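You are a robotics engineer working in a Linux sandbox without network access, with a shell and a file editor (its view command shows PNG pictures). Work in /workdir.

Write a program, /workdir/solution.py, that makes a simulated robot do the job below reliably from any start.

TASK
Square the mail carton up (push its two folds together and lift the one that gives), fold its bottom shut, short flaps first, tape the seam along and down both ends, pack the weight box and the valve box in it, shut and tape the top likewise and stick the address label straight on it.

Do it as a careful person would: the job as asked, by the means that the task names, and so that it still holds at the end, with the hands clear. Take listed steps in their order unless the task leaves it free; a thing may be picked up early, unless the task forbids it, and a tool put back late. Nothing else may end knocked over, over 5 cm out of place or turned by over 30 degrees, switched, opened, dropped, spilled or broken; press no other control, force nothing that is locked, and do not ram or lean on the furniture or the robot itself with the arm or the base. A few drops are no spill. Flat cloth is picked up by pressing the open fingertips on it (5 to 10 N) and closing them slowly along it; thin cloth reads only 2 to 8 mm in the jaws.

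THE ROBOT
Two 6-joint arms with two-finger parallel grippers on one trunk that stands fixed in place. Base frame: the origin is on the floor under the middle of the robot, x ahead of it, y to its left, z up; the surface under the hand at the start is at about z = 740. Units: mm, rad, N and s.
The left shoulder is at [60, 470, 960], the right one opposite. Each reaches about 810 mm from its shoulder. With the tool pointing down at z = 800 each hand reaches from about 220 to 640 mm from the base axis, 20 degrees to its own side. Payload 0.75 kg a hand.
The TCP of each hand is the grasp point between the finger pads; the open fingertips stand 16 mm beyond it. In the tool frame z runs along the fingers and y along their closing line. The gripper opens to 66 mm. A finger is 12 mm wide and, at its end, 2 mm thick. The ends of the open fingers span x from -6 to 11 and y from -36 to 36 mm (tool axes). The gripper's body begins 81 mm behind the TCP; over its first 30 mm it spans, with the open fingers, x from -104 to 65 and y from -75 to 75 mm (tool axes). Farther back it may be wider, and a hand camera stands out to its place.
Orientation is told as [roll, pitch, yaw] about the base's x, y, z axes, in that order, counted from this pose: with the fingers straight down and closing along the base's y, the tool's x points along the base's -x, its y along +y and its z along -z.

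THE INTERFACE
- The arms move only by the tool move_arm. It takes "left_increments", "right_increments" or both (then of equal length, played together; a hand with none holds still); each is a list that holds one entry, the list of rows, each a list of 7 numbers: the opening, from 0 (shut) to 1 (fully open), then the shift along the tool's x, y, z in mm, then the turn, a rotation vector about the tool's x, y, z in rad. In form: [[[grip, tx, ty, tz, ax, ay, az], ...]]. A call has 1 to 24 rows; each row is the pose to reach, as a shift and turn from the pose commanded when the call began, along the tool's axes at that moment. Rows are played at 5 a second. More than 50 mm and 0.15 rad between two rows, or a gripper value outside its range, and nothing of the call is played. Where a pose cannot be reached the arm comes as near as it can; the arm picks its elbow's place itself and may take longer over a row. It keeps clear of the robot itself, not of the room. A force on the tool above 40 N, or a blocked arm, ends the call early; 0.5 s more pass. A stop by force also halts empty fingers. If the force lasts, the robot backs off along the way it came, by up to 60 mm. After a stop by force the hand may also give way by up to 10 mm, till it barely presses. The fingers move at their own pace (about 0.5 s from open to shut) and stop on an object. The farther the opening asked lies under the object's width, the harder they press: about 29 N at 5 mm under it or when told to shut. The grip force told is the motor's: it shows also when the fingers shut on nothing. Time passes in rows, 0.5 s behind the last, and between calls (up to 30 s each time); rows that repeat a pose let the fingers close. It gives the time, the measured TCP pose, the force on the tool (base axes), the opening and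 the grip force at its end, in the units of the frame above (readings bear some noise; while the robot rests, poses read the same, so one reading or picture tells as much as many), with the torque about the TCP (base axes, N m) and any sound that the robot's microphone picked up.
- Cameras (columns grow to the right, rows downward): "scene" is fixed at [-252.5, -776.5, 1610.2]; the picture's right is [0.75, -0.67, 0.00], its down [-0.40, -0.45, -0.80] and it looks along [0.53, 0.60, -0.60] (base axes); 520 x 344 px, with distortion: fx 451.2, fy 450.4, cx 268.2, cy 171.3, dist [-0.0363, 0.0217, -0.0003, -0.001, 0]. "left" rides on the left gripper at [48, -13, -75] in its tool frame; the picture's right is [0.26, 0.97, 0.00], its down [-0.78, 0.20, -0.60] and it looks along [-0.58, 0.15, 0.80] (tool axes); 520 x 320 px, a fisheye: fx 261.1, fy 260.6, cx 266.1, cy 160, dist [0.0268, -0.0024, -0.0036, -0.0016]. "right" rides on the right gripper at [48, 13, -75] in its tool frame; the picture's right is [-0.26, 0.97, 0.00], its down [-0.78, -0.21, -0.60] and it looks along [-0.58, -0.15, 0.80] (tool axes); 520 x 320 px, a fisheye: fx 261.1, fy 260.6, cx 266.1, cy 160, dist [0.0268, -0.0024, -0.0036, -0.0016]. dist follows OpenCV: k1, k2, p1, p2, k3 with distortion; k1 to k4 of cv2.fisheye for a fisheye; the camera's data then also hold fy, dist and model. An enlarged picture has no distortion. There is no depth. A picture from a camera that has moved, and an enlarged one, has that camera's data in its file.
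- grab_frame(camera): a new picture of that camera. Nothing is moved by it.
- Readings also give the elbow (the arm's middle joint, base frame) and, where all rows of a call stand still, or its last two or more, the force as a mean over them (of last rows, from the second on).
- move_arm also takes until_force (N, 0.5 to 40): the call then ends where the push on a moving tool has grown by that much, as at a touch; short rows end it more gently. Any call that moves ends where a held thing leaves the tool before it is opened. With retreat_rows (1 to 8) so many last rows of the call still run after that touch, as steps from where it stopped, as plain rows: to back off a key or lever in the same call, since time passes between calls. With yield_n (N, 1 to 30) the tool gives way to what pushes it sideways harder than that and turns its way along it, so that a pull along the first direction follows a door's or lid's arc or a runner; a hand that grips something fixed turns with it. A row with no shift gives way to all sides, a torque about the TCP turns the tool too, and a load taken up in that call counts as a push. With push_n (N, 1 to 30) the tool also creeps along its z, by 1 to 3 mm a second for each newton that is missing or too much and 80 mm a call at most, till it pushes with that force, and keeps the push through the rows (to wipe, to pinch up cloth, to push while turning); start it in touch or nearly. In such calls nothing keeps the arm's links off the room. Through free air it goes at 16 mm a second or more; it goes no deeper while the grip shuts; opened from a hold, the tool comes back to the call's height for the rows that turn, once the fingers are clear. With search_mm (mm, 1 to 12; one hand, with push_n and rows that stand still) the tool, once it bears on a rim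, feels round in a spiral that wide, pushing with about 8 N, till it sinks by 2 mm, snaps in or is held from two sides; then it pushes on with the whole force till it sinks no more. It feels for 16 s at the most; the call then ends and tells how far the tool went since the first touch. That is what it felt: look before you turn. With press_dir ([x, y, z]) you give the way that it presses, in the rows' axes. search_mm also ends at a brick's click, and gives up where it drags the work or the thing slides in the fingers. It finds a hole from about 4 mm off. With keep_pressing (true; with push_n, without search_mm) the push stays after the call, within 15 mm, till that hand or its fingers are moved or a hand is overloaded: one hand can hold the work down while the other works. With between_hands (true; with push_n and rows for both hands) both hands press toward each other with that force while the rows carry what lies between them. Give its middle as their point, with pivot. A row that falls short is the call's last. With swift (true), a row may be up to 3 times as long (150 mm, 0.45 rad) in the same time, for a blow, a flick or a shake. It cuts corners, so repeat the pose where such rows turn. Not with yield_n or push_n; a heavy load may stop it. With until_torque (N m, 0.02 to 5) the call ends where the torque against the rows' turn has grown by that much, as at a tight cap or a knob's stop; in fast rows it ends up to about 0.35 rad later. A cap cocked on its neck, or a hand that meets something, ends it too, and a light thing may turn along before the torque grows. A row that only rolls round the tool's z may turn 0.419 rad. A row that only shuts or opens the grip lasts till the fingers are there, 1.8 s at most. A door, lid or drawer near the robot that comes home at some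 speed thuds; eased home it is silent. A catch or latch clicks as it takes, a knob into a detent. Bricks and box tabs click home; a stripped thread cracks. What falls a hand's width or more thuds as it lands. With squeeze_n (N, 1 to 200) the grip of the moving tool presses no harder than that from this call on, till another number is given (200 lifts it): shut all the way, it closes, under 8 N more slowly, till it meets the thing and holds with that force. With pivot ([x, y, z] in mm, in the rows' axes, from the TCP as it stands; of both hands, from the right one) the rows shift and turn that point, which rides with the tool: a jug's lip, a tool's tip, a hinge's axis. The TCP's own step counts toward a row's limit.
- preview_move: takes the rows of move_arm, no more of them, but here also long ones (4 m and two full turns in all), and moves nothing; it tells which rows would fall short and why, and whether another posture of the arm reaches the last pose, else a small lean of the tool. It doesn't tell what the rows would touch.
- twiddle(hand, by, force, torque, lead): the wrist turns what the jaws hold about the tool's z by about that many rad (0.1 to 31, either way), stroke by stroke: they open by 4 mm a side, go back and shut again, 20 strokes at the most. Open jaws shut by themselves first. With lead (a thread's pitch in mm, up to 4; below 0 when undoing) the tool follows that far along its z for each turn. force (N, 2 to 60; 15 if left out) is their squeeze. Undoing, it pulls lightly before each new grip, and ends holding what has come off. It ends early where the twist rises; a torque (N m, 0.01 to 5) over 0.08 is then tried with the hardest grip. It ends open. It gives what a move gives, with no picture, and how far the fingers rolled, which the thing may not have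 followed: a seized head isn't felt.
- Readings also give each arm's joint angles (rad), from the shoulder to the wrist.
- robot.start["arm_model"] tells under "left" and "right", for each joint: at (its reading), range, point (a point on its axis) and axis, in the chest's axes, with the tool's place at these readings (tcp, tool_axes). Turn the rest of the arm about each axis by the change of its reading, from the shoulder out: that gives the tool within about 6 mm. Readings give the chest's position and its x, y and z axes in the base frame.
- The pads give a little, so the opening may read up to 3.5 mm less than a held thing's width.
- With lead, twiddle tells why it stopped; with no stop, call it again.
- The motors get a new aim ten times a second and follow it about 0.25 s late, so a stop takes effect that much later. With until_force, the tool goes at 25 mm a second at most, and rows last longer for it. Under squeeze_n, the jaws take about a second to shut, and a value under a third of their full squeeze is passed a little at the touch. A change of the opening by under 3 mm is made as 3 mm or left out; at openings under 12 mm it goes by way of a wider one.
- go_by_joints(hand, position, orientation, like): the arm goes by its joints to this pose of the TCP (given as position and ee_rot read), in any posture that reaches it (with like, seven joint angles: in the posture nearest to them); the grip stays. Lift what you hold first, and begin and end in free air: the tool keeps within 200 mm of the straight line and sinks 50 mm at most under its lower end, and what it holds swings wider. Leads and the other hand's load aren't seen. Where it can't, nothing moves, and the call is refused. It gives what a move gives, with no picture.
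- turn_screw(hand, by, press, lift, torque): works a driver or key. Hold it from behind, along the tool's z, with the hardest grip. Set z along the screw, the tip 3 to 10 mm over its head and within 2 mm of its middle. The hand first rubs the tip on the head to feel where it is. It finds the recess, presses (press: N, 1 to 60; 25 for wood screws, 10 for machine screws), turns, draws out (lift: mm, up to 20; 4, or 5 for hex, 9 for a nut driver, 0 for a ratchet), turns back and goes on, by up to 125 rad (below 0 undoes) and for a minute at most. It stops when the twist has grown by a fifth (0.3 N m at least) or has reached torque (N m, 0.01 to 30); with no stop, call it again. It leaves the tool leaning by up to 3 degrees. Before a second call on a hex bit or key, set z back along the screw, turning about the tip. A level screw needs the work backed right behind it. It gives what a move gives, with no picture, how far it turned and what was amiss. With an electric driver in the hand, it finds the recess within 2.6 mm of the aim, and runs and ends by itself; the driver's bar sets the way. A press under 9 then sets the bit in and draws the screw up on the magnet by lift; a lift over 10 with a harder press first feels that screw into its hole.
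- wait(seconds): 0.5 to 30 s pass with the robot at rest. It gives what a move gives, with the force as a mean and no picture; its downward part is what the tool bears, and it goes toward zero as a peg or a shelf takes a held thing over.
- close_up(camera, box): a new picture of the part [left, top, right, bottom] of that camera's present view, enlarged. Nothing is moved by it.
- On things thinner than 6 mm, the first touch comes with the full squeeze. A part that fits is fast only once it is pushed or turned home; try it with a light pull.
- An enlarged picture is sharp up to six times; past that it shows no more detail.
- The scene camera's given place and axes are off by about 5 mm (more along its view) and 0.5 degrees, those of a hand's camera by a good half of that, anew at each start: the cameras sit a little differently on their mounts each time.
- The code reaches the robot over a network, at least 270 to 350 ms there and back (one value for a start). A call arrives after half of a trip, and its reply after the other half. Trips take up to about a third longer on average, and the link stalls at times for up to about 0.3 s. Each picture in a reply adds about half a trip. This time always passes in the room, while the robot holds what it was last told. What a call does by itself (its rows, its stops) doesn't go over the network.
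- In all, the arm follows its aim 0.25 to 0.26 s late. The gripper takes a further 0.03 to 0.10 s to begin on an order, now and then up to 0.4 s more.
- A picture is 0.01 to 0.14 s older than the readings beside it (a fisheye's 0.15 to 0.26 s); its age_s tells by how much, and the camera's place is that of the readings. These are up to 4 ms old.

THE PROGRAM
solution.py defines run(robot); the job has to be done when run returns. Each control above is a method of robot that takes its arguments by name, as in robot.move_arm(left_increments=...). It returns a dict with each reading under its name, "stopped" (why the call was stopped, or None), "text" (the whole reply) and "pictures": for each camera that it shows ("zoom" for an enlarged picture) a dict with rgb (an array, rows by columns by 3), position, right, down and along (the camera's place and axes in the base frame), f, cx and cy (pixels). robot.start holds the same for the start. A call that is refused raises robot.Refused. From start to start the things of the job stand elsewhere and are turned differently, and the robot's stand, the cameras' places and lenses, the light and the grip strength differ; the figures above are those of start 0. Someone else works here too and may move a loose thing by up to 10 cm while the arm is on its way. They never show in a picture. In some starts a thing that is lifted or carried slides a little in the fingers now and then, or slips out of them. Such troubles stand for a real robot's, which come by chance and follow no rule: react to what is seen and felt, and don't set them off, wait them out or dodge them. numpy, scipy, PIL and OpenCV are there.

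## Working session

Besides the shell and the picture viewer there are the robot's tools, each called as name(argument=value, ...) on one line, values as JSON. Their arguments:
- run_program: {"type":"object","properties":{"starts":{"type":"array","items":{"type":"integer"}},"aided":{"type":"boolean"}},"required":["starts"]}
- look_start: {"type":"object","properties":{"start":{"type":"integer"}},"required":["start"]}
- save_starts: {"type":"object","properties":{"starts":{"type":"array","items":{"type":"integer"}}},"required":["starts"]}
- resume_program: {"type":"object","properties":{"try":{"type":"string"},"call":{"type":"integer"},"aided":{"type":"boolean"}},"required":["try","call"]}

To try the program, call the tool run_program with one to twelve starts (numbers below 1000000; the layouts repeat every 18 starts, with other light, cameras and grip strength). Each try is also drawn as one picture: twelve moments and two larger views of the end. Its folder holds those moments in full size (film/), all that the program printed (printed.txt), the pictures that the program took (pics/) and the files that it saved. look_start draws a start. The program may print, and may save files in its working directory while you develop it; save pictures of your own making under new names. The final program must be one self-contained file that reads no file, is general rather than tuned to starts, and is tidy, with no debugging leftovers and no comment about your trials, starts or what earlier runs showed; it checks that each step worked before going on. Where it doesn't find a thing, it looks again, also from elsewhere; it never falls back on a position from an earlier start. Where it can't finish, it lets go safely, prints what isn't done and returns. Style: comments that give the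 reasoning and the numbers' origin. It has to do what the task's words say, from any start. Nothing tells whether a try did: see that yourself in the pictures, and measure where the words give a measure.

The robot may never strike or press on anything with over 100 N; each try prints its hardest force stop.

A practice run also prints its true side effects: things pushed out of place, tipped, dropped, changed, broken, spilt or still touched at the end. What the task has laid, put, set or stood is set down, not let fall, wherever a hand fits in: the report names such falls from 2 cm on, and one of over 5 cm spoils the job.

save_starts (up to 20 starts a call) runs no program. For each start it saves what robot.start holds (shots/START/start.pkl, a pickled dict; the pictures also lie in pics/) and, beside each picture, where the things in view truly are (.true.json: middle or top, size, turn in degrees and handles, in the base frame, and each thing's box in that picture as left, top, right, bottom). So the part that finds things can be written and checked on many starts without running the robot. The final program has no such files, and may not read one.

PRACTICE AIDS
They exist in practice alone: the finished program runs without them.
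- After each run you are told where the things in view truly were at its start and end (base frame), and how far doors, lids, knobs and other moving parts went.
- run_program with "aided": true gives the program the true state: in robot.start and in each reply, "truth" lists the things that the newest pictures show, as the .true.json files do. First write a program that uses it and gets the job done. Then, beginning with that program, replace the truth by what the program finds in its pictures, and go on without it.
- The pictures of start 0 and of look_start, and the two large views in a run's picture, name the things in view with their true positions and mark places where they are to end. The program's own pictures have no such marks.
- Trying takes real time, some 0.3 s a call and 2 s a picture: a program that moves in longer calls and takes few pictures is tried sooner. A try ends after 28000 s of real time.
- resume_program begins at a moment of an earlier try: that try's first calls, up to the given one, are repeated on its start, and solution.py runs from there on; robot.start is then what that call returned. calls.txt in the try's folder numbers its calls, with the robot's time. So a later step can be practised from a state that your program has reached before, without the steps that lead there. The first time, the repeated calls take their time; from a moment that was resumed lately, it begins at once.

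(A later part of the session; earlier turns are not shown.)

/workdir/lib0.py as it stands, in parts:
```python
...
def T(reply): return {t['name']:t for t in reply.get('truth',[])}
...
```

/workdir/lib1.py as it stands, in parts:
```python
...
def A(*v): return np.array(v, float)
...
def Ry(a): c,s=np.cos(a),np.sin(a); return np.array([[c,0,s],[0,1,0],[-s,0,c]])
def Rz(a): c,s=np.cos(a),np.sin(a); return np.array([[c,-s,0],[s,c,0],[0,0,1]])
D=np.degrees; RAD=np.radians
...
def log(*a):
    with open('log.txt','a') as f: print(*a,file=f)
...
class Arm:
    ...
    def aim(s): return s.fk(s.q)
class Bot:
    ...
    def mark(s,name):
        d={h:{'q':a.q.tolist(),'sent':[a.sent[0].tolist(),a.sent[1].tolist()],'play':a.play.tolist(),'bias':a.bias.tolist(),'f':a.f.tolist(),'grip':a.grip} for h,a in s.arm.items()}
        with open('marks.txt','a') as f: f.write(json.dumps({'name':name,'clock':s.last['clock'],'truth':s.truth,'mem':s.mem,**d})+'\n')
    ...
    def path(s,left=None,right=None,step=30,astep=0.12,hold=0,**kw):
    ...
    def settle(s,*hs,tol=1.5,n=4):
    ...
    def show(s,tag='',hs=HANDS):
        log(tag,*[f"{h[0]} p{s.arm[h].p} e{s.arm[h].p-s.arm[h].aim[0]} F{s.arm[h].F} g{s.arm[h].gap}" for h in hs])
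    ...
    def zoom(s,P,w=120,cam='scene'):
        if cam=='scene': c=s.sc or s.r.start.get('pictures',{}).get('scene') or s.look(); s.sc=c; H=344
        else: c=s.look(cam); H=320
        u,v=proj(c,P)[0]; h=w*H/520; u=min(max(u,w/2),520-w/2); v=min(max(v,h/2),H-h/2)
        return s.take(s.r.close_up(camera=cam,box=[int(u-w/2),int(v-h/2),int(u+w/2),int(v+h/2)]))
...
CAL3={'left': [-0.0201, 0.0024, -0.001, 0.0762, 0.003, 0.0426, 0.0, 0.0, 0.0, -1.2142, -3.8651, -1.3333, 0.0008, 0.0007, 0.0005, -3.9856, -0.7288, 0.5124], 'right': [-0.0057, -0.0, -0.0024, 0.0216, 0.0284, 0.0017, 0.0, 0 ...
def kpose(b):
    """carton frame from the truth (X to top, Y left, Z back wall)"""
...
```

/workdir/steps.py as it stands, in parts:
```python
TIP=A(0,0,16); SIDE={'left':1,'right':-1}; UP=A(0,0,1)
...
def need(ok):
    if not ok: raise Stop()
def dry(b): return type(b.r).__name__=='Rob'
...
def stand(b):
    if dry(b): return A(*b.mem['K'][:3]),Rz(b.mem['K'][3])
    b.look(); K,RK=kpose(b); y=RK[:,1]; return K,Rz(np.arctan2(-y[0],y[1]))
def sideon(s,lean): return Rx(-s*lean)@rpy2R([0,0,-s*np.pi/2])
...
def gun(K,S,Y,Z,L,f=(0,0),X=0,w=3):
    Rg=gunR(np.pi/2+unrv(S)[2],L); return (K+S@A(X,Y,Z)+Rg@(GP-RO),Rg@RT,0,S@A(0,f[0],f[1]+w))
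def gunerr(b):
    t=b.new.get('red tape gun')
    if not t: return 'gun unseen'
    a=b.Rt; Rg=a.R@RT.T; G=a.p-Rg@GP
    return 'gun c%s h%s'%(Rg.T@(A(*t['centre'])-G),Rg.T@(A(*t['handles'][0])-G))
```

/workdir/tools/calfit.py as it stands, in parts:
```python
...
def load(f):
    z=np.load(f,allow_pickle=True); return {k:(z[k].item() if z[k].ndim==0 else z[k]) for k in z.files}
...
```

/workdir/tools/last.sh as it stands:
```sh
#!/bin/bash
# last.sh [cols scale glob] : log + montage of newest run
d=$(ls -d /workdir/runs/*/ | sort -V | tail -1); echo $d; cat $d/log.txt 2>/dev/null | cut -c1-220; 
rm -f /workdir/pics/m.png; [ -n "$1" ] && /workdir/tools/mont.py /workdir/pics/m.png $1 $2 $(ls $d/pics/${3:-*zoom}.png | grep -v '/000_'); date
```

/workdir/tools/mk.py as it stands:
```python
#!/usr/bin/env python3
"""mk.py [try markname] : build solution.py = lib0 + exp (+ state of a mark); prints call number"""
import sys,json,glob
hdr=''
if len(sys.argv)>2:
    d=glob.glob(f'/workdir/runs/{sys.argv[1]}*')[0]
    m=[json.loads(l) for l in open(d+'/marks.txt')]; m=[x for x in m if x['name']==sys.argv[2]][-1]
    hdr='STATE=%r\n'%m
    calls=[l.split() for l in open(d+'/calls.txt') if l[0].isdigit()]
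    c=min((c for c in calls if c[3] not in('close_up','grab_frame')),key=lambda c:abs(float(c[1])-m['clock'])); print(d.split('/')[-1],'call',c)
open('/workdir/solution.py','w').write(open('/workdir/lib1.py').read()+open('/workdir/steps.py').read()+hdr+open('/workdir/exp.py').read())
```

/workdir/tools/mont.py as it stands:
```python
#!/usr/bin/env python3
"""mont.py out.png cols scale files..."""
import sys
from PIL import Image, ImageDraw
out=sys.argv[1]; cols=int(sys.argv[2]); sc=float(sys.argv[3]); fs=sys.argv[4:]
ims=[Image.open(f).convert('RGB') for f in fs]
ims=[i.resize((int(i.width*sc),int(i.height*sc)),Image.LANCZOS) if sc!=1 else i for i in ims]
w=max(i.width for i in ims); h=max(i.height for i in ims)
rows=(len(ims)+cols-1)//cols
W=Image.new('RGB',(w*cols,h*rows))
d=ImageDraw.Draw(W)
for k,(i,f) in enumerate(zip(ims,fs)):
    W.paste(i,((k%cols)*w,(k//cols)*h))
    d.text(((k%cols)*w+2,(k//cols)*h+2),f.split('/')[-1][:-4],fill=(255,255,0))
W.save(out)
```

```bash
cd /workdir
cat runs/053_start3/log.txt | cut -c1-200; tail -15 runs/053_start3/calls.txt | cut -c1-200; ls start0/pics; cat shots/3/pics/000_scene.true.json | python3 -c "
import json,sys
d=json.load(sys.stdin)
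for t in d['things']: print({k:v for k,v in t.items() if k!='box'})
" | cut -c1-260
```

```text
SOUND ['heard: rip']
touch K [-0.   0.3  0. ] ro [  -2.1 -129.2   10.3] gun c[-0.1  2.4 -0.3] h[-92.8 -19.1   0. ] 22.0
up K [-0.   0.3  0. ] ro [  -3.5 -128.5   16.7] gun c[0.3 2.7 0.4] h[-92.6 -20.    0.1] 22.0
SOUND ['heard: rip']
up K [-0.   0.3  0. ] ro [  -4.3 -128.6   26.5] gun c[ 0.2  2.6 -0.1] h[-93.1 -19.3   0.4] 22.0
up K [-0.   0.3  0. ] ro [  -3.7 -128.4   36.8] gun c[-0.1  3.2 -0.1] h[-92.6 -20.1   0.7] 22.0
SOUND ['heard: rip']
up K [-0.   0.3  0. ] ro [  -3.8 -128.1   46.6] gun c[ 0.1  2.8 -0.7] h[-92.9 -19.6   0.6] 22.0
corner K [-0.   0.3  0. ] ro [  -4.5 -127.8   55.1] gun c[ 0.   3.4 -0.3] h[-92.2 -19.    0.7] 22.0
corner K [-0.   0.3  0. ] ro [  -4.5 -127.7   57.1] gun c[ 0.1  4.  -0.3] h[-92.4 -20.    0.2] 22.0
corner K [-0.   0.6  0.1] ro [  -3.8 -127.7   59. ] gun c[ 0.1  2.7 -0.5] h[-92.7 -19.4   0.4] 22.0
SOUND ['heard: rip']
top K [-10.5  14.8   0. ] ro [ -8.8 -67.2  57.5] gun c[-3.5 12.4  2.2] h[-90.4 -25.5  -3.5] 27.3
68 197.6 s move_arm
69 199.9 s move_arm
70 200.2 s close_up
71 201.9 s move_arm
72 203.4 s move_arm
73 204.8 s move_arm
74 206.3 s move_arm
75 206.6 s close_up
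76 208.2 s move_arm
77 209.5 s move_arm
78 210.8 s move_arm
79 211.2 s close_up
80 217.0 s move_arm
81 218.3 s move_arm
82 218.7 s close_up
000_left.json
000_left.png
000_right.json
000_right.png
000_scene.json
000_scene.png
{'name': 'mail carton', 'centre': [390.0, -115.0, 742.0], 'size': [240.0, 101.0, 4.0], 'yaw': -90.0, 'tilt': 0, 'foot_top_z': [740.0, 743.0]}
{'name': 'weight box', 'centre': [420.0, 183.0, 758.0], 'size': [120.0, 55.0, 36.0], 'yaw': -107.0, 'tilt': 0, 'foot_top_z': [740.0, 776.0]}
{'name': 'mail carton inside', 'top': [345.0, -115.0, 828.0], 'size': [228.0, 158.0], 'yaw': -90.0}
{'name': 'valve box', 'centre': [277.0, 147.0, 760.0], 'size': [110.0, 52.0, 40.0], 'yaw': 64.0, 'tilt': 0, 'foot_top_z': [740.0, 780.0]}
{'name': 'address label', 'centre': [515.0, 130.0, 815.0], 'size': [76.0, 114.0, 0.0], 'yaw': -90.0, 'tilt': 0, 'foot_top_z': [814.0, 816.0]}
{'name': 'mail carton left bottom flap', 'centre': [300.0, -80.0, 749.0], 'handles': [[265.0, -107.0, 750.0]], 'moves': 'turns', 'axis': [0.0, -1.0, 0.03], 'pivot': [343.0, -80.0, 749.0], 'now': 0.0, 'shut_open': [90.0, 0.0]}
{'name': 'label feeder', 'centre': [541.0, 130.0, 777.0], 'size': [120.0, 118.0, 75.0], 'yaw': -90.0, 'tilt': 0, 'foot_top_z': [740.0, 815.0]}
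{'name': 'mail carton front bottom flap', 'centre': [296.0, -115.0, 742.0], 'handles': [[261.0, -76.0, 742.0]], 'moves': 'turns', 'axis': [0.0, 1.0, 0.0], 'pivot': [339.0, -115.0, 742.0], 'now': 0.0, 'shut_open': [90.0, 0.0]}
{'name': 'mail carton left wall', 'centre': [390.0, -80.0, 749.0], 'moves': 'turns', 'axis': [-1.0, 0.0, 0.0], 'pivot': [390.0, -165.0, 750.0], 'now': 2.0, 'shut_open': [90.0, 0.0]}
{'name': 'mail carton back bottom flap', 'centre': [296.0, -285.0, 752.0], 'handles': [[261.0, -324.0, 752.0]], 'moves': 'turns', 'axis': [0.0, -1.0, 0.0], 'pivot': [339.0, -285.0, 752.0], 'now': 0.0, 'shut_open': [90.0, 0.0]}
{'name': 'mail carton left top flap', 'centre': [480.0, -80.0, 749.0], 'handles': [[515.0, -80.0, 749.0]], 'moves': 'turns', 'axis': [0.0, 1.0, -0.03], 'pivot': [437.0, -80.0, 749.0], 'now': 0.0, 'shut_open': [90.0, 0.0]}
{'name': 'mail carton back wall', 'centre': [390.0, -285.0, 752.0], 'moves': 'turns', 'axis': [-1.0, 0.0, 0.0], 'pivot': [390.0, -405.0, 750.0], 'now': 178.0, 'shut_open': [90.0, 0.0]}
{'name': 'mail carton front top flap', 'centre': [484.0, -115.0, 742.0], 'handles': [[519.0, -115.0, 742.0]], 'moves': 'turns', 'axis': [0.0, -1.0, 0.0], 'pivot': [441.0, -115.0, 742.0], 'now': 0.0, 'shut_open': [90.0, 0.0]}
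{'name': 'mail carton back top flap', 'centre': [484.0, -285.0, 752.0], 'handles': [[519.0, -285.0, 752.0]], 'moves': 'turns', 'axis': [0.0, 1.0, 0.0], 'pivot': [441.0, -285.0, 752.0], 'now': 0.0, 'shut_open': [90.0, 0.0]}
```

View /workdir/start0/pics/000_scene.png

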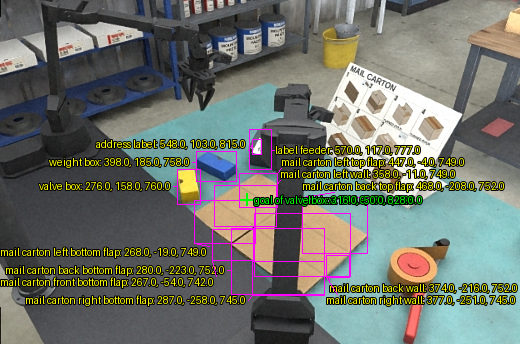

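```bash
cd /workdir && cat > exp.py <<'E'
def run(robot):
    b=Bot(robot,CAL3); K,S=(A(382,-173,876),Rz(RAD(34))) if dry(b) else stand(b)
    g=lambda *a,**k:gun(K,S,*a,**k); L=-.6
    def look(tag,Y=0,Z=0,w=0):
        if w: b.zoom(K+S@A(0,Y,Z),w)
        K2=kpose(b)[0]; log(tag,'K',S.T@(K2-K),'ro',S.T@(b.Rt.p-b.Rt.R@RT.T@(GP-RO)-K),gunerr(b),b.Rt.gap,[t['now'] for k,t in b.new.items() if 'bottom' in k])
    try:
        need(b.path(right=[g(-155,10,L)])); b.settle('right')
        need(b.path(right=[g(-135.5,10,L),g(-135.5,10,L,(7,0))],step=5)); look('touch')
        for Z in (35,55): need(b.path(right=[g(-135.5,Z,L,(7,0))],step=5)); look('up')
        need(b.path(right=[g(-135.5,65,L,(5,0)),g(-133,76,L,(2,0)),g(-118,74,L),g(-116,66.5,-.5,(0,-7))],step=5)); look('corner',-110,40,110)
        need(b.path(right=[g(-40,66.5,0,(0,-7))],step=8)); look('top',-80,40,130); b.mark('top')
        need(b.path(left=[(b.L.aim[0]+A(0,0,40),None,None),(A(330,250,1050),None,None)])); look('left off',0,50,200); b.mark('off')
        for Y,l in ((20,.3),(70,.55),(112,.75)): need(b.path(right=[g(Y,66.5,l,(0,-7))],step=8)); look('top')
        look('end',60,50,200); b.mark('end')
        need(b.path(right=[g(123,66.5,.85,(0,-5)),g(134,60,.95,(0,-2)),g(136,45,1,(0,0))],step=4)); look('over',100,50,200)
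        for Z in (25,5): need(b.path(right=[g(134,Z,1,(-1,0))],step=4)); look('down')
        for F in (3,5,8): need(b.path(right=[g(134,5,1,(-F,0))],step=4)); look('press')
        look('far',100,50,200)
        for Y in (150,170,190,210): need(b.path(right=[g(Y,25,1)],step=6)); look('away')
    except Stop: log('stop')
E
tools/mk.py 051 near && tools/dry.py
```

```text
051_start3 call ['62', '190.7', 's', 'move_arm']
far K [ 0.2 -0.1  0.3] ro [  5.1 118.3  28.4] gun c[339.6 231.3 -18.1] h[273.1 299.8 -20.8] 20 [94.3, 90.4, 90.4, 94.4]
away K [ 0.2 -0.1  0.3] ro [  0.6 149.7  32.3] gun c[374.7 240.9  -5.9] h[309.9 310.9  -7.6] 20 [94.3, 90.4, 90.4, 94.4]
UNREACHABLE right [ 222.1   81.6 1033.1] [-63.9 -20.4  69.4] None [ 92.2  58.8  21.7 -68.4 104.   18.7]
UNREACHABLE right [ 222.1   81.6 1033.1] [-63.9 -20.4  69.4] None [ 92.2  58.8  21.7 -68.4 104.   18.7]
  File "/workdir/solution.py", line 343, in run
    for Y in (150,170,190,210): need(b.path(right=[g(Y,25,1)],step=6)); look('away')
                                     ~~~~~~^^^^^^^^^^^^^^^^^^^^^^^^^^
  File "/workdir/solution.py", line 165, in path
    log('UNREACHABLE',h,pp,D(R2rpy(RR)),None if q2 is None else D(q2),D(q[h])); raise RuntimeError('unreachable')
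                                                                                ^^^^^^^^^^^^^^^^^^^^^^^^^^^^^^^^^
RuntimeError: unreachable
```

```bash
cd /workdir && sed -i "s/for Y in (150,170,190,210): need(b.path(right=\[g(Y,25,1)\],step=6)); look('away')/for Y,Z in ((145,20),(150,45),(150,70),(150,100)): need(b.path(right=[g(Y,Z,.9)],step=6)); look('away')/" exp.py && tools/mk.py 051 near && tools/dry.py
```

```text
051_start3 call ['62', '190.7', 's', 'move_arm']
away K [ 0.2 -0.1  0.3] ro [  3.9 149.7  43.3] gun c[337.9 263.   -2. ] h[263.7 323.   -5.8] 20 [94.3, 90.4, 90.4, 94.4]
away K [ 0.2 -0.1  0.3] ro [  1.  149.5  52.1] gun c[356.9 246.9  -5.1] h[285.4 310.2  -6.7] 20 [94.3, 90.4, 90.4, 94.4]
UNREACHABLE right [ 232.7   65.9 1092. ] [-58.8 -23.6  67.5] None [ 91.   56.6  12.9 -66.9 106.1  12.7]
UNREACHABLE right [ 232.7   65.9 1092. ] [-58.8 -23.6  67.5] None [ 91.   56.6  12.9 -66.9 106.1  12.7]
  File "/workdir/solution.py", line 343, in run
    for Y,Z in ((145,20),(150,45),(150,70),(150,100)): need(b.path(right=[g(Y,Z,.9)],step=6)); look('away')
                                                            ~~~~~~^^^^^^^^^^^^^^^^^^^^^^^^^^
  File "/workdir/solution.py", line 165, in path
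    log('UNREACHABLE',h,pp,D(R2rpy(RR)),None if q2 is None else D(q2),D(q[h])); raise RuntimeError('unreachable')
                                                                                ^^^^^^^^^^^^^^^^^^^^^^^^^^^^^^^^^
RuntimeError: unreachable
```

```bash
cd /workdir && sed -i "s/for Y,Z in ((145,20),(150,45),(150,70),(150,100)): need(b.path(right=\[g(Y,Z,.9)\],step=6)); look('away')/for Y,Z,l in ((145,20,.9),(150,35,.7),(150,60,.5),(150,90,.3)): need(b.path(right=[g(Y,Z,l)],step=6)); look('away')/" exp.py && tools/mk.py 051 near && tools/dry.py
```

```text
051_start3 call ['62', '190.7', 's', 'move_arm']
dry ok: 31 calls 59 s
```

resume_program(try="051_start3", call=62, aided=true)

```text
start 3: the program ran to its end; ended at 252 s after 30 calls; force stops 0; side effects: mo gun is still touched; picture: runs/054_start3/film.png
truly, at the start (base frame, mm): mail carton middle [390.0, -115.0, 742.0], turned -90.0 degrees; weight box middle [420.0, 183.0, 758.0], turned -107.0 degrees; mail carton inside top [345.0, -115.0, 828.0], turned -90.0 degrees; valve box middle [277.0, 147.0, 760.0], turned 64.0 degrees; address label middle [515.0, 130.0, 815.0], turned -90.0 degrees; mail carton left bottom flap middle [300.0, -80.0, 749.0], turned to 0.0 degrees (shut 90.0, open 0.0); label feeder middle [541.0, 130.0, 777.0], turned -90.0 degrees; mail carton front bottom flap middle [296.0, -115.0, 742.0], turned to 0.0 degrees (shut 90.0, open 0.0); mail carton left wall middle [390.0, -80.0, 749.0], turned to 2.0 degrees (shut 90.0, open 0.0); mail carton back bottom flap middle [296.0, -285.0, 752.0], turned to 0.0 degrees (shut 90.0, open 0.0); mail carton left top flap middle [480.0, -80.0, 749.0], turned to 0.0 degrees (shut 90.0,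 open 0.0); mail carton back wall middle [390.0, -285.0, 752.0], turned to 178.0 degrees (shut 90.0, open 0.0); mail carton front top flap middle [484.0, -115.0, 742.0], turned to 0.0 degrees (shut 90.0, open 0.0); mail carton back top flap middle [484.0, -285.0, 752.0], turned to 0.0 degrees (shut 90.0, open 0.0)
truly, at the end (base frame, mm): mail carton middle [319.0, -233.0, 876.0], turned -57.0 degrees; weight box middle [420.0, 183.0, 758.0], turned -107.0 degrees; mail carton inside top [392.0, -186.0, 921.0], turned -57.0 degrees; valve box middle [277.0, 147.0, 760.0], turned 64.0 degrees; address label middle [515.0, 130.0, 815.0], turned -90.0 degrees; red tape gun middle [298.0, -52.0, 1110.0], turned -60.0 degrees; mail carton left bottom flap middle [349.0, -116.0, 920.0], turned to 94.3 degrees (shut 90.0, open 0.0); mail carton left wall middle [324.0, -81.0, 876.0], turned to 92.1 degrees (shut 90.0, open 0.0); mail carton back bottom flap middle [425.0, -157.0, 927.0], turned to 90.4 degrees (shut 90.0, open 0.0); mail carton front bottom flap middle [355.0, -209.0, 927.0], turned to 90.3 degrees (shut 90.0, open 0.0); mail carton back wall middle [461.0, -133.0, 876.0], turned to 87.9 degrees (shut 90.0, open 0.0); mail carton right bottom flap middle [431.0, -250.0, 920.0], turned to 94.3 degrees (shut 90.0, open 0.0); label feeder middle [541.0, 130.0, 777.0], turned -90.0 degrees; mail carton right wall middle [456.0, -285.0, 876.0], turned to 92.1 degrees (shut 90.0, open 0.0); mail carton front top flap middle [320.0, -232.0, 783.0], turned to 1.4 degrees (shut 90.0, open 0.0)
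truly, parts that move: mail carton left bottom flap turns from 90 (shut) to 0 (open) degrees: 0 at the start, 0 to 94.3 on the way, 94.3 at the end; mail carton front bottom flap turns from 90 (shut) to 0 (open) degrees: 0 at the start, 0 to 90.4 on the way, 90.3 at the end; mail carton left wall turns from 90 (shut) to 0 (open) degrees: 2 at the start, 2 to 92.1 on the way, 92.1 at the end; mail carton back bottom flap turns from 90 (shut) to 0 (open) degrees: 0 at the start, 0 to 90.4 on the way, 90.4 at the end; mail carton left top flap turns from 90 (shut) to 0 (open) degrees: 0 at the start, 0 to 0 on the way, 0 at the end; mail carton back wall turns from 90 (shut) to 0 (open) degrees: 178 at the start, 87.9 to 178 on the way, 87.9 at the end; mail carton front top flap turns from 90 (shut) to 0 (open) degrees: 0 at the start, 0 to 2 on the way, 1.4 at the end; mail carton back top flap turns from 90 (shut) to 0 (open) degrees: 0 at the start, 0 to 0.7 on the way, 0.7 at the end
```

```bash
cd /workdir && tools/last.sh 3 0.8
```

```text
/workdir/runs/054_start3/
SOUND ['heard: rip']
touch K [-0.   0.3  0. ] ro [  -0.5 -131.2   10.8] gun c[-0.1  1.6 -0. ] h[-92.5 -18.8   0.5] 22.0 [94.3, 90.4, 90.4, 94.4]
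SOUND ['heard: rip']
up K [-0.   0.3  0. ] ro [  -3.7 -130.7   31.7] gun c[-0.1  1.8 -0.1] h[-92.4 -18.5  -0.2] 22.0 [94.3, 90.4, 90.4, 94.4]
up K [-0.   0.3  0. ] ro [  -3.6 -130.7   51.8] gun c[0.8 2.2 0.1] h[-92.8 -18.1   0.8] 22.0 [94.3, 90.4, 90.4, 94.4]
SOUND ['heard: rip']
corner K [0.  0.5 0.1] ro [  -1.2 -112.7   65.3] gun c[ 1.5  0.  -0.4] h[-92.2 -17.5   0.1] 21.7 [94.3, 90.4, 90.4, 94.4]
SOUND ['heard: rip, rip, rip']
top K [-0.   0.3  0. ] ro [ -3.9 -36.9  64.7] gun c[ 1.  -2.1 -0.7] h[-92.7 -18.1   0.3] 21.7 [94.3, 90.4, 90.4, 94.4]
left off K [0.1 0.5 0. ] ro [ -4.6 -35.9  65.1] gun c[ 1.4 -0.9 -1.1] h[-92.4 -16.7  -0.1] 21.7 [94.4, 90.4, 90.4, 94.3]
SOUND ['heard: rip, rip, rip']
top K [0.1 0.5 0. ] ro [-4.  18.7 65.6] gun c[ 0.9 -1.4 -0.9] h[-93.1 -17.5  -0.5] 21.7 [90.4, 94.3, 90.4, 94.4]
SOUND ['heard: rip, rip']
top K [0.1 0.5 0. ] ro [-5.4 67.8 64.9] gun c[-0.1 -0.8 -0.2] h[-93.5 -18.4  -0.9] 21.7 [94.3, 90.4, 90.4, 94.4]
SOUND ['heard: rip']
top K [ 0.2  0.4 -0. ] ro [ -4.1 109.5  64.4] gun c[-0.4 -0.9 -0.9] h[-93.3 -20.   -1.5] 21.7 [94.3, 90.4, 90.3, 94.4]
end K [ 0.2  0.4 -0. ] ro [ -4.1 109.5  64.4] gun c[-0.4 -0.9 -0.9] h[-93.3 -20.   -1.5] 21.7 [94.3, 90.4, 90.3, 94.4]
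over K [ 0.2 -1.7 -0. ] ro [ -3.4 141.2  42.7] gun c[ 1.1 -2.5 -0.6] h[-93.  -20.3  -0.7] 21.7 [94.3, 90.4, 90.3, 94.3]
down K [ 0.2 -1.7 -0. ] ro [ -1.3 136.4  20.8] gun c[ 0.3 -1.2 -0.5] h[-93.4 -19.2  -0.7] 21.7 [94.3, 90.4, 90.3, 94.3]
down K [ 0.2 -1.7 -0. ] ro [ -2.3 136.3   0.9] gun c[ 0.6 -1.6 -0.8] h[-93.1 -19.   -1.4] 21.7 [94.3, 90.4, 90.3, 94.3]
press K [ 0.3 -3.  -0. ] ro [ -4.  133.2   1.7] gun c[-0.  -1.4 -1.1] h[-93.2 -19.1  -0.8] 21.7 [94.3, 90.4, 90.3, 94.3]
press K [ 0.6 -6.4 -0. ] ro [ -3.4 129.9   1.6] gun c[ 0.5 -2.1 -0.7] h[-93.5 -19.3  -1. ] 21.7 [94.3, 90.4, 90.3, 94.3]
press K [  1.3 -12.7  -0. ] ro [ -1.9 123.5   2.4] gun c[ 0.7 -1.3 -0.7] h[-93.1 -19.1  -1. ] 21.7 [94.3, 90.4, 90.3, 94.3]
far K [  1.1 -12.9  -0. ] ro [ -1.9 123.5   2.4] gun c[ 0.7 -1.3 -0.7] h[-93.1 -19.1  -1. ] 21.7 [94.3, 90.4, 90.3, 94.3]
away K [  1.1 -12.9  -0. ] ro [ -1.4 151.6  15.9] gun c[ 0.5 -2.1 -0.8] h[-92.7 -18.2  -1.3] 21.7 [94.3, 90.4, 90.3, 94.3]
away K [  1.1 -12.9  -0. ] ro [ -4.7 156.3  31.1] gun c[ 0.8 -1.7 -0.8] h[-92.7 -18.9  -0.7] 21.7 [94.3, 90.4, 90.3, 94.3]
away K [  1.1 -12.9  -0. ] ro [ -3.9 157.6  57. ] gun c[ 1.1 -1.2 -0.4] h[-92.4 -18.6  -0.7] 21.7 [94.3, 90.4, 90.3, 94.3]
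away K [  1.1 -12.9  -0. ] ro [ -4.8 154.7  85.4] gun c[ 0.8 -1.1 -1.1] h[-92.9 -17.7  -1.1] 21.7 [94.3, 90.4, 90.3, 94.3]
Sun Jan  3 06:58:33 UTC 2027
```

View /workdir/pics/m.png

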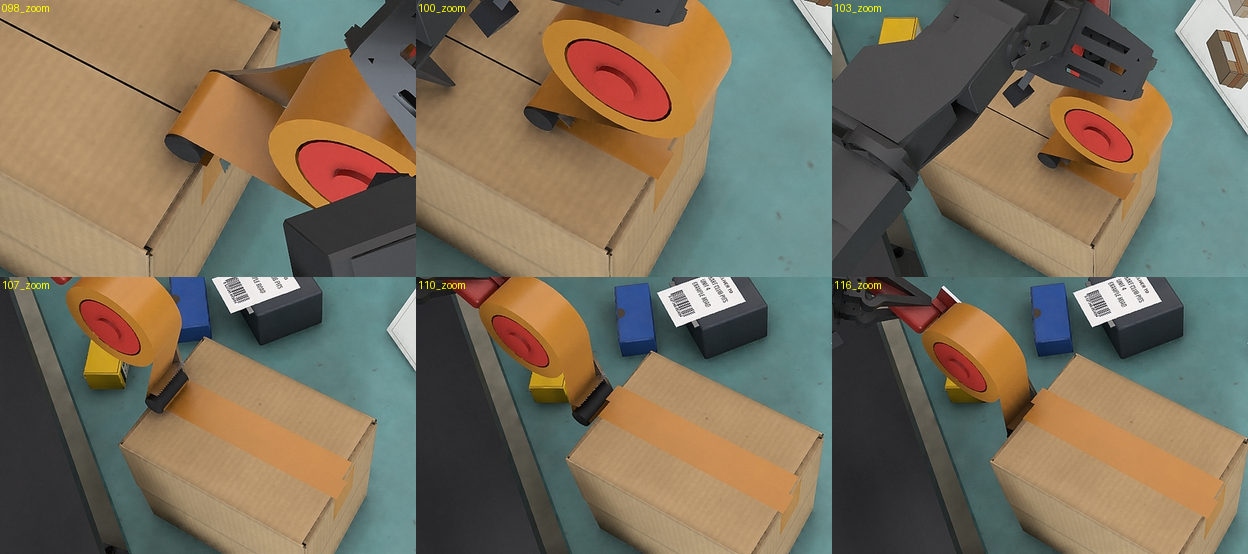

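```bash
cd /workdir
cat > exp.py <<'E'
def run(robot):
    b=Bot(robot,CAL3); K,S=(A(382,-173,876),Rz(RAD(34))) if dry(b) else stand(b)
    g=lambda *a,**k:gun(K,S,*a,**k); L=-.6
    def look(tag,Y=0,Z=0,w=0):
        if w: b.zoom(K+S@A(0,Y,Z),w)
        K2,R2=kpose(b); y=R2[:,1]; log(tag,'K',S.T@(K2-K),'%.1f'%D(np.arctan2(-y[0],y[1])),'ro',S.T@(b.Rt.p-b.Rt.R@RT.T@(GP-RO)-K),gunerr(b),b.Rt.gap)
    def side(up,F=0,X=66,Y=60):
        R=S@Ry(.55)@sideon(1,.5); return (K+S@A(X,Y,56.5+up)-R@TIP,R,0,A(0,0,-F))
    try:
        need(b.path(left=[(b.L.aim[0]+A(0,0,25),None,None),side(25),side(0),side(0,14)],step=12)); look('side',0,50,200); b.show()
        for Y,l in ((112,.75),): need(b.path(right=[g(Y,66.5,l,(0,-7))],step=10)); look('top')
        look('end',60,50,200)
        need(b.path(right=[g(123,66.5,.85,(0,-5)),g(134,62,.95,(0,-2)),g(138,47,1,(0,0))],step=4)); look('over'); b.mark('over')
        for F in (1,2.5,4,6): need(b.path(right=[g(135.5,47,1,(-F,0))],step=4)); look('press %s'%F)
        for Z in (30,15,0): need(b.path(right=[g(135.5,Z,1,(-6,0))],step=4)); look('down')
        look('far',100,50,200); b.mark('far')
        for l in (.85,.7,.55,.4): need(b.path(right=[g(max(135.5,123.5+26*np.cos(l)-11*np.sin(l)),0,l,(-6,0))],step=4)); look('tilt %s'%l)
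        for Y,Z,l in ((155,5,.5),(155,40,.4),(150,90,.3),(150,130,.2)): need(b.path(right=[g(Y,Z,l)],step=6)); look('away')
        need(b.path(left=[side(0),side(60)],right=[g(100,160,0),g(-150,160,0)]))
        R=S@sideon(1,1.1)@Rz(np.pi); R=S@sideon(1,.6)
        need(b.path(left=[(K+S@A(0,260,150),R,1),(K+S@A(0,260,20),R,1)])); b.zoom(K+S@A(0,123,20),260,'left')
    except Stop: log('stop')
E
tools/mk.py 054 top && tools/dry.py
```

```text
054_start3 call ['73', '211.4', 's', 'move_arm']
dry ok: 27 calls 54 s
```

resume_program(try="054_start3", call=73, aided=true)

```text
start 3: the program ran to its end; ended at 270 s after 27 calls; force stops 0; side effects: mo gun is still touched; picture: runs/055_start3/film.png
truly, at the start (base frame, mm): mail carton middle [390.0, -115.0, 742.0], turned -90.0 degrees; weight box middle [420.0, 183.0, 758.0], turned -107.0 degrees; mail carton inside top [345.0, -115.0, 828.0], turned -90.0 degrees; valve box middle [277.0, 147.0, 760.0], turned 64.0 degrees; address label middle [515.0, 130.0, 815.0], turned -90.0 degrees; mail carton left bottom flap middle [300.0, -80.0, 749.0], turned to 0.0 degrees (shut 90.0, open 0.0); label feeder middle [541.0, 130.0, 777.0], turned -90.0 degrees; mail carton front bottom flap middle [296.0, -115.0, 742.0], turned to 0.0 degrees (shut 90.0, open 0.0); mail carton left wall middle [390.0, -80.0, 749.0], turned to 2.0 degrees (shut 90.0, open 0.0); mail carton back bottom flap middle [296.0, -285.0, 752.0], turned to 0.0 degrees (shut 90.0, open 0.0); mail carton left top flap middle [480.0, -80.0, 749.0], turned to 0.0 degrees (shut 90.0, open 0.0); mail carton back wall middle [390.0, -285.0, 752.0], turned to 178.0 degrees (shut 90.0, open 0.0); mail carton front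 top flap middle [484.0, -115.0, 742.0], turned to 0.0 degrees (shut 90.0, open 0.0); mail carton back top flap middle [484.0, -285.0, 752.0], turned to 0.0 degrees (shut 90.0, open 0.0)
truly, at the end (base frame, mm): mail carton middle [311.0, -223.0, 876.0], turned -57.0 degrees; weight box middle [420.0, 183.0, 758.0], turned -107.0 degrees; valve box middle [277.0, 147.0, 760.0], turned 64.0 degrees; address label middle [515.0, 130.0, 815.0], turned -90.0 degrees; red tape gun middle [493.0, -340.0, 1176.0], turned 112.0 degrees; mail carton left wall middle [315.0, -71.0, 876.0], turned to 92.1 degrees (shut 90.0, open 0.0); mail carton left top flap middle [315.0, -71.0, 787.0], turned to -0.0 degrees (shut 90.0, open 0.0); mail carton left bottom flap middle [340.0, -106.0, 920.0], turned to 94.3 degrees (shut 90.0, open 0.0); mail carton back bottom flap middle [417.0, -146.0, 927.0], turned to 90.4 degrees (shut 90.0, open 0.0); mail carton front bottom flap middle [347.0, -200.0, 927.0], turned to 90.3 degrees (shut 90.0, open 0.0); mail carton back wall middle [453.0, -122.0, 876.0], turned to 87.9 degrees (shut 90.0, open 0.0); mail carton back top flap middle [452.0, -122.0, 783.0], turned to 0.8 degrees (shut 90.0, open 0.0); mail carton front top flap middle [312.0, -223.0, 783.0], turned to 1.6 degrees (shut 90.0, open 0.0); mail carton right bottom flap middle [424.0, -239.0, 920.0], turned to 94.4 degrees (shut 90.0, open 0.0); label feeder middle [541.0, 130.0, 777.0], turned -90.0 degrees; mail carton right wall middle [449.0, -274.0, 876.0], turned to 92.1 degrees (shut 90.0, open 0.0)
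truly, parts that move: mail carton left bottom flap turns from 90 (shut) to 0 (open) degrees: 0 at the start, 0 to 94.3 on the way, 94.3 at the end; mail carton front bottom flap turns from 90 (shut) to 0 (open) degrees: 0 at the start, 0 to 90.4 on the way, 90.3 at the end; mail carton left wall turns from 90 (shut) to 0 (open) degrees: 2 at the start, 2 to 92.1 on the way, 92.1 at the end; mail carton back bottom flap turns from 90 (shut) to 0 (open) degrees: 0 at the start, 0 to 90.4 on the way, 90.4 at the end; mail carton left top flap turns from 90 (shut) to 0 (open) degrees: 0 at the start, 0 to 0 on the way, -0 at the end; mail carton back wall turns from 90 (shut) to 0 (open) degrees: 178 at the start, 87.9 to 178 on the way, 87.9 at the end; mail carton front top flap turns from 90 (shut) to 0 (open) degrees: 0 at the start, 0 to 2 on the way, 1.6 at the end; mail carton back top flap turns from 90 (shut) to 0 (open) degrees: 0 at the start, 0 to 0.8 on the way, 0.8 at the end
```

```bash
cd /workdir && tools/last.sh 2 0.9
```

```text
/workdir/runs/055_start3/
SOUND ['heard: rip, rip, rip']
side K [0. 0. 0.] 34.1 ro [ -4.9 -36.1  65.1] gun c[ 1.5 -1.5 -0.4] h[-92.3 -16.8  -0. ] 21.7
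 l p[405.  -75.2 943.4] e[ 0.5  0.7 -1.2] F[ 5.9 -6.5 20.2] g0.0 r p[ 427.8 -228.5 1134.4] e[-3.  -0.7 -2. ] F[-0.2 -2.1 -4.6] g21.7
SOUND ['heard: rip, rip, rip, rip']
SOUND ['heard: rip']
top K [0. 0. 0.] 34.1 ro [ -6.8 112.5  58.6] gun c[-1.9  0.6  0.6] h[-93.5 -22.8  -0.3] 22.4
end K [0. 0. 0.] 34.1 ro [ -6.8 112.5  58.6] gun c[-2.5 -0.   0.1] h[-94.1 -23.3  -0.9] 22.4
SOUND ['heard: rip']
over K [0. 0. 0.] 34.1 ro [ -2.7 142.7  45.2] gun c[-0.6 -1.6 -0.8] h[-93.5 -19.5  -0.6] 21.7
press 1 K [0. 0. 0.] 34.1 ro [ -2.4 137.5  42.8] gun c[-0.9 -2.  -1.1] h[-93.9 -19.5  -0.5] 21.7
press 2.5 K [0. 0. 0.] 34.1 ro [ -1.7 135.5  43. ] gun c[-0.1 -1.6 -0.3] h[-93.3 -19.1  -0.7] 21.7
press 4 K [0. 0. 0.] 34.1 ro [ -2.1 134.4  43.3] gun c[ 0.1 -2.1 -0.9] h[-93.6 -19.1  -0.9] 21.7
press 6 K [0. 0. 0.] 34.1 ro [ -2.5 133.8  44.6] gun c[ 0.1 -2.  -1.2] h[-94.1 -18.7  -0.6] 22.0
down K [0. 0. 0.] 34.1 ro [ -0.2 133.4  26.6] gun c[ 0.6 -2.6 -1. ] h[-94.2 -18.3  -0.4] 22.0
down K [0. 0. 0.] 34.1 ro [ -0.1 133.6  12. ] gun c[ 0.5 -2.1 -0.9] h[-93.3 -18.4  -1.1] 22.0
down K [0. 0. 0.] 34.1 ro [ -1.  133.5  -7. ] gun c[ 0.3 -2.5 -1.5] h[-93.3 -17.8  -1. ] 22.0
far K [0. 0. 0.] 34.1 ro [ -1.  133.5  -7. ] gun c[ 0.3 -2.5 -1.5] h[-93.3 -17.8  -1. ] 22.0
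tilt 0.85 K [0. 0. 0.] 34.1 ro [ -1.4 133.4  -4.5] gun c[ 0.7 -2.5 -0.8] h[-93.1 -18.2  -0.4] 22.0
SOUND ['heard: snap']
tilt 0.7 K [0. 0. 0.] 34.1 ro [ -2.3 135.4  -3.4] gun c[ 0.9 -2.6 -0.6] h[-93.5 -18.   -0.4] 22.0
tilt 0.55 K [0. 0. 0.] 34.1 ro [ -0.9 140.5  -0.2] gun c[ 0.3 -2.  -0.6] h[-93.4 -18.   -0.7] 22.0
tilt 0.4 K [0. 0. 0.] 34.1 ro [ -1.6 147.5   3.7] gun c[ 0.7 -2.7 -1.2] h[-93.1 -18.5  -0.7] 22.0
away K [0. 0. 0.] 34.1 ro [ -4.3 159.    4. ] gun c[ 0.5 -2.4 -1.4] h[-93.2 -17.5  -0.9] 22.0
away K [0. 0. 0.] 34.1 ro [ -3.9 159.5  37.8] gun c[ 0.6 -2.6 -1. ] h[-92.9 -17.7  -1.1] 22.0
away K [0. 0. 0.] 34.1 ro [ -5.3 154.8  87.2] gun c[ 1.4 -1.9 -0.8] h[-93.  -17.7  -0.1] 22.0
away K [0. 0. 0.] 34.1 ro [ -4.  153.8 128.3] gun c[ 1.1 -2.  -1.1] h[-92.5 -17.   -0.6] 22.0
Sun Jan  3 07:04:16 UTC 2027
```

View /workdir/pics/m.png

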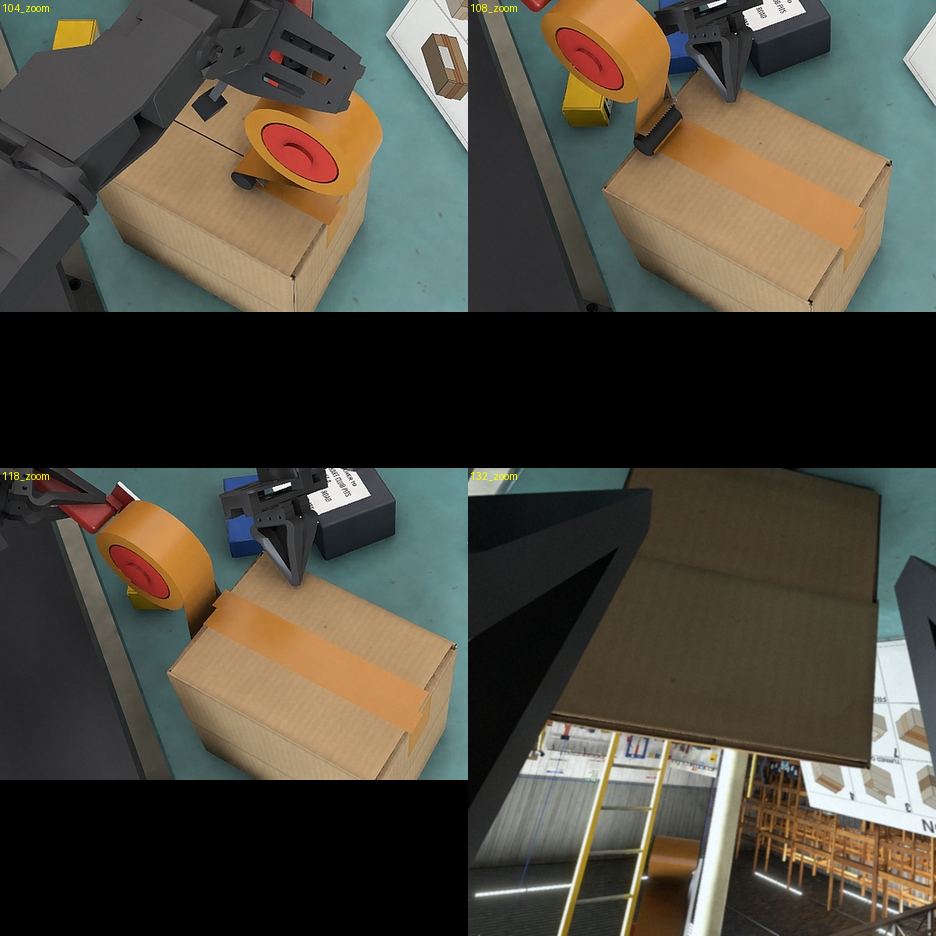

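```bash
cd /workdir
cat > exp.py <<'E'
def run(robot):
    b=Bot(robot,CAL3); K,S=(A(382,-173,876),Rz(RAD(34))) if dry(b) else stand(b)
    g=lambda *a,**k:gun(K,S,*a,**k); L=-.6
    def look(tag,Y=0,Z=0,w=0):
        if w: b.zoom(K+S@A(0,Y,Z),w)
        K2,R2=kpose(b); y=R2[:,1]; log(tag,'K',S.T@(K2-K),'%.1f'%D(np.arctan2(-y[0],y[1])),'ro',S.T@(b.Rt.p-b.Rt.R@RT.T@(GP-RO)-K),gunerr(b),b.Rt.gap,S.T@b.Rt.F)
    try:
        look('0',123,50,70)
        for F in (6,9): need(b.path(right=[g(135.5,47,1,(-F,0))],step=4)); look('press %s'%F)
        for Z in (25,): need(b.path(right=[g(135.5,Z,1,(-9,0))],step=4)); look('down')
        need(b.path(right=[g(135.5,25,1,(-12,0))],step=4)); look('12')
        for Z in (5,): need(b.path(right=[g(135.5,Z,1,(-12,0))],step=4)); look('down',123,50,70)
        for l in (1.15,1.25): need(b.path(right=[g(135.5,5,l,(-9,0))],step=4)); look('L %s'%l)
        for Z in (25,45,25,0): need(b.path(right=[g(135.5,Z,1.25,(-9,0))],step=4)); look('roll')
        look('far',123,50,70)
    except Stop: log('stop')
E
tools/mk.py 055 over && tools/dry.py
```

```text
055_start3 call ['80', '231.1', 's', 'move_arm']
down K [-0.   0.4  0.3] 34.1 ro [  6.8 118.4  24.2] gun c[-33.2  -0.   11.4] h[-125.8  -19.4   15.4] 20 [0. 0. 0.]
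L 1.15 K [-0.   0.4  0.3] 34.1 ro [  3.5 124.6  14.9] gun c[-20.4  40.    7.3] h[-115.    36.8   10.2] 20 [0. 0. 0.]
UNREACHABLE right [220.6  83.8 983.2] [-73.  -13.9  72.1] None [ 93.1  66.7  19.4 -74.3 105.2  16.1]
UNREACHABLE right [220.6  83.8 983.2] [-73.  -13.9  72.1] None [ 93.1  66.7  19.4 -74.3 105.2  16.1]
  File "/workdir/solution.py", line 336, in run
    for l in (1.15,1.25): need(b.path(right=[g(135.5,5,l,(-9,0))],step=4)); look('L %s'%l)
                               ~~~~~~^^^^^^^^^^^^^^^^^^^^^^^^^^^^^^^^^^^^
  File "/workdir/solution.py", line 165, in path
    log('UNREACHABLE',h,pp,D(R2rpy(RR)),None if q2 is None else D(q2),D(q[h])); raise RuntimeError('unreachable')
                                                                                ^^^^^^^^^^^^^^^^^^^^^^^^^^^^^^^^^
RuntimeError: unreachable
```

```bash
cd /workdir && sed -i "s/for l in (1.15,1.25)/for l in (1.1,1.18)/; s/g(135.5,Z,1.25,/g(135.5,Z,1.15,/" exp.py && tools/mk.py 055 over && tools/dry.py
```

```text
055_start3 call ['80', '231.1', 's', 'move_arm']
down K [-0.   0.4  0.3] 34.1 ro [  6.8 118.4  24.2] gun c[-33.2  -0.   11.4] h[-125.8  -19.4   15.4] 20 [0. 0. 0.]
L 1.1 K [-0.   0.4  0.3] 34.1 ro [  3.7 124.5  15.1] gun c[-24.6  31.8   7.5] h[-118.9   24.    10.5] 20 [0. 0. 0.]
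UNREACHABLE right [221.1  83.1 985. ] [-72.5 -14.2  72. ] [ 93.2  69.   15.4 -75.3 105.8  13.9] [ 93.1  65.3  21.6 -73.7 104.7  17.4]
UNREACHABLE right [221.1  83.1 985. ] [-72.5 -14.2  72. ] [ 93.2  69.   15.4 -75.3 105.8  13.9] [ 93.1  65.3  21.6 -73.7 104.7  17.4]
  File "/workdir/solution.py", line 336, in run
    for l in (1.1,1.18): need(b.path(right=[g(135.5,5,l,(-9,0))],step=4)); look('L %s'%l)
                              ~~~~~~^^^^^^^^^^^^^^^^^^^^^^^^^^^^^^^^^^^^
  File "/workdir/solution.py", line 165, in path
    log('UNREACHABLE',h,pp,D(R2rpy(RR)),None if q2 is None else D(q2),D(q[h])); raise RuntimeError('unreachable')
                                                                                ^^^^^^^^^^^^^^^^^^^^^^^^^^^^^^^^^
RuntimeError: unreachable
```

```bash
cd /workdir && sed -i "s/for l in (1.1,1.18)/for l in (1.12,)/; s/g(135.5,Z,1.15,/g(135.5,Z,1.1,/" exp.py && tools/mk.py 055 over && tools/dry.py
```

```text
055_start3 call ['80', '231.1', 's', 'move_arm']
L 1.12 K [-0.   0.4  0.3] 34.1 ro [  3.6 124.6  15. ] gun c[-23.   35.1   7.5] h[-117.4   29.2   10.4] 20 [0. 0. 0.]
roll K [-0.   0.4  0.3] 34.1 ro [  5.7 123.4  53.7] gun c[-9.5 -8.6  8. ] h[-103.4  -20.1   10.6] 20 [0. 0. 0.]
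UNREACHABLE right [ 226.    75.7 1038. ] [-68.7 -17.   70.9] None [ 92.5  62.   17.7 -73.1 105.7  13.1]
UNREACHABLE right [ 226.    75.7 1038. ] [-68.7 -17.   70.9] None [ 92.5  62.   17.7 -73.1 105.7  13.1]
  File "/workdir/solution.py", line 337, in run
    for Z in (25,45,25,0): need(b.path(right=[g(135.5,Z,1.1,(-9,0))],step=4)); look('roll')
                                ~~~~~~^^^^^^^^^^^^^^^^^^^^^^^^^^^^^^^^^^^^^^
  File "/workdir/solution.py", line 165, in path
    log('UNREACHABLE',h,pp,D(R2rpy(RR)),None if q2 is None else D(q2),D(q[h])); raise RuntimeError('unreachable')
                                                                                ^^^^^^^^^^^^^^^^^^^^^^^^^^^^^^^^^
RuntimeError: unreachable
```

```bash
cd /workdir && sed -i "s/for Z in (25,45,25,0)/for Z in (25,0)/" exp.py && tools/mk.py 055 over && tools/dry.py
```

```text
055_start3 call ['80', '231.1', 's', 'move_arm']
dry ok: 12 calls 14 s
```

resume_program(try="055_start3", call=80, aided=true)

```text
start 3: the program ran to its end; ended at 247 s after 12 calls; force stops 0; side effects: mo carton back bottom is still touched; mo gun is still touched; picture: runs/056_start3/film.png
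truly, at the start (base frame, mm): mail carton middle [390.0, -115.0, 742.0], turned -90.0 degrees; weight box middle [420.0, 183.0, 758.0], turned -107.0 degrees; mail carton inside top [345.0, -115.0, 828.0], turned -90.0 degrees; valve box middle [277.0, 147.0, 760.0], turned 64.0 degrees; address label middle [515.0, 130.0, 815.0], turned -90.0 degrees; mail carton left bottom flap middle [300.0, -80.0, 749.0], turned to 0.0 degrees (shut 90.0, open 0.0); label feeder middle [541.0, 130.0, 777.0], turned -90.0 degrees; mail carton front bottom flap middle [296.0, -115.0, 742.0], turned to 0.0 degrees (shut 90.0, open 0.0); mail carton left wall middle [390.0, -80.0, 749.0], turned to 2.0 degrees (shut 90.0, open 0.0); mail carton back bottom flap middle [296.0, -285.0, 752.0], turned to 0.0 degrees (shut 90.0, open 0.0); mail carton left top flap middle [480.0, -80.0, 749.0], turned to 0.0 degrees (shut 90.0, open 0.0); mail carton back wall middle [390.0, -285.0, 752.0], turned to 178.0 degrees (shut 90.0, open 0.0); mail carton front top flap middle [484.0, -115.0, 742.0], turned to 0.0 degrees (shut 90.0, open 0.0); mail carton back top flap middle [484.0, -285.0, 752.0], turned to 0.0 degrees (shut 90.0, open 0.0)
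truly, at the end (base frame, mm): mail carton middle [311.0, -223.0, 876.0], turned -57.0 degrees; weight box middle [420.0, 183.0, 758.0], turned -107.0 degrees; mail carton inside top [384.0, -176.0, 921.0], turned -57.0 degrees; valve box middle [277.0, 147.0, 760.0], turned 64.0 degrees; address label middle [515.0, 130.0, 815.0], turned -90.0 degrees; mail carton back bottom flap middle [416.0, -146.0, 927.0], turned to 90.4 degrees (shut 90.0, open 0.0); mail carton left bottom flap middle [340.0, -106.0, 920.0], turned to 94.3 degrees (shut 90.0, open 0.0); red tape gun middle [258.0, 20.0, 975.0], turned -57.0 degrees; mail carton back wall middle [452.0, -122.0, 876.0], turned to 87.9 degrees (shut 90.0, open 0.0); mail carton left wall middle [315.0, -71.0, 876.0], turned to 92.1 degrees (shut 90.0, open 0.0); mail carton front bottom flap middle [347.0, -200.0, 927.0], turned to 90.3 degrees (shut 90.0, open 0.0); mail carton right bottom flap middle [424.0, -240.0, 920.0], turned to 94.4 degrees (shut 90.0, open 0.0); mail carton back top flap middle [452.0, -123.0, 783.0], turned to 0.6 degrees (shut 90.0, open 0.0); mail carton left top flap middle [315.0, -71.0, 787.0], turned to -0.0 degrees (shut 90.0, open 0.0); mail carton right wall middle [449.0, -274.0, 876.0], turned to 92.1 degrees (shut 90.0, open 0.0); mail carton front top flap middle [312.0, -223.0, 783.0], turned to 1.9 degrees (shut 90.0, open 0.0)
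truly, parts that move: mail carton left bottom flap turns from 90 (shut) to 0 (open) degrees: 0 at the start, 0 to 94.3 on the way, 94.3 at the end; mail carton front bottom flap turns from 90 (shut) to 0 (open) degrees: 0 at the start, 0 to 90.4 on the way, 90.3 at the end; mail carton left wall turns from 90 (shut) to 0 (open) degrees: 2 at the start, 2 to 92.1 on the way, 92.1 at the end; mail carton back bottom flap turns from 90 (shut) to 0 (open) degrees: 0 at the start, 0 to 90.4 on the way, 90.4 at the end; mail carton left top flap turns from 90 (shut) to 0 (open) degrees: 0 at the start, 0 to 0 on the way, -0 at the end; mail carton back wall turns from 90 (shut) to 0 (open) degrees: 178 at the start, 87.9 to 178 on the way, 87.9 at the end; mail carton front top flap turns from 90 (shut) to 0 (open) degrees: 0 at the start, 0 to 2 on the way, 1.9 at the end; mail carton back top flap turns from 90 (shut) to 0 (open) degrees: 0 at the start, 0 to 0.6 on the way, 0.6 at the end
```

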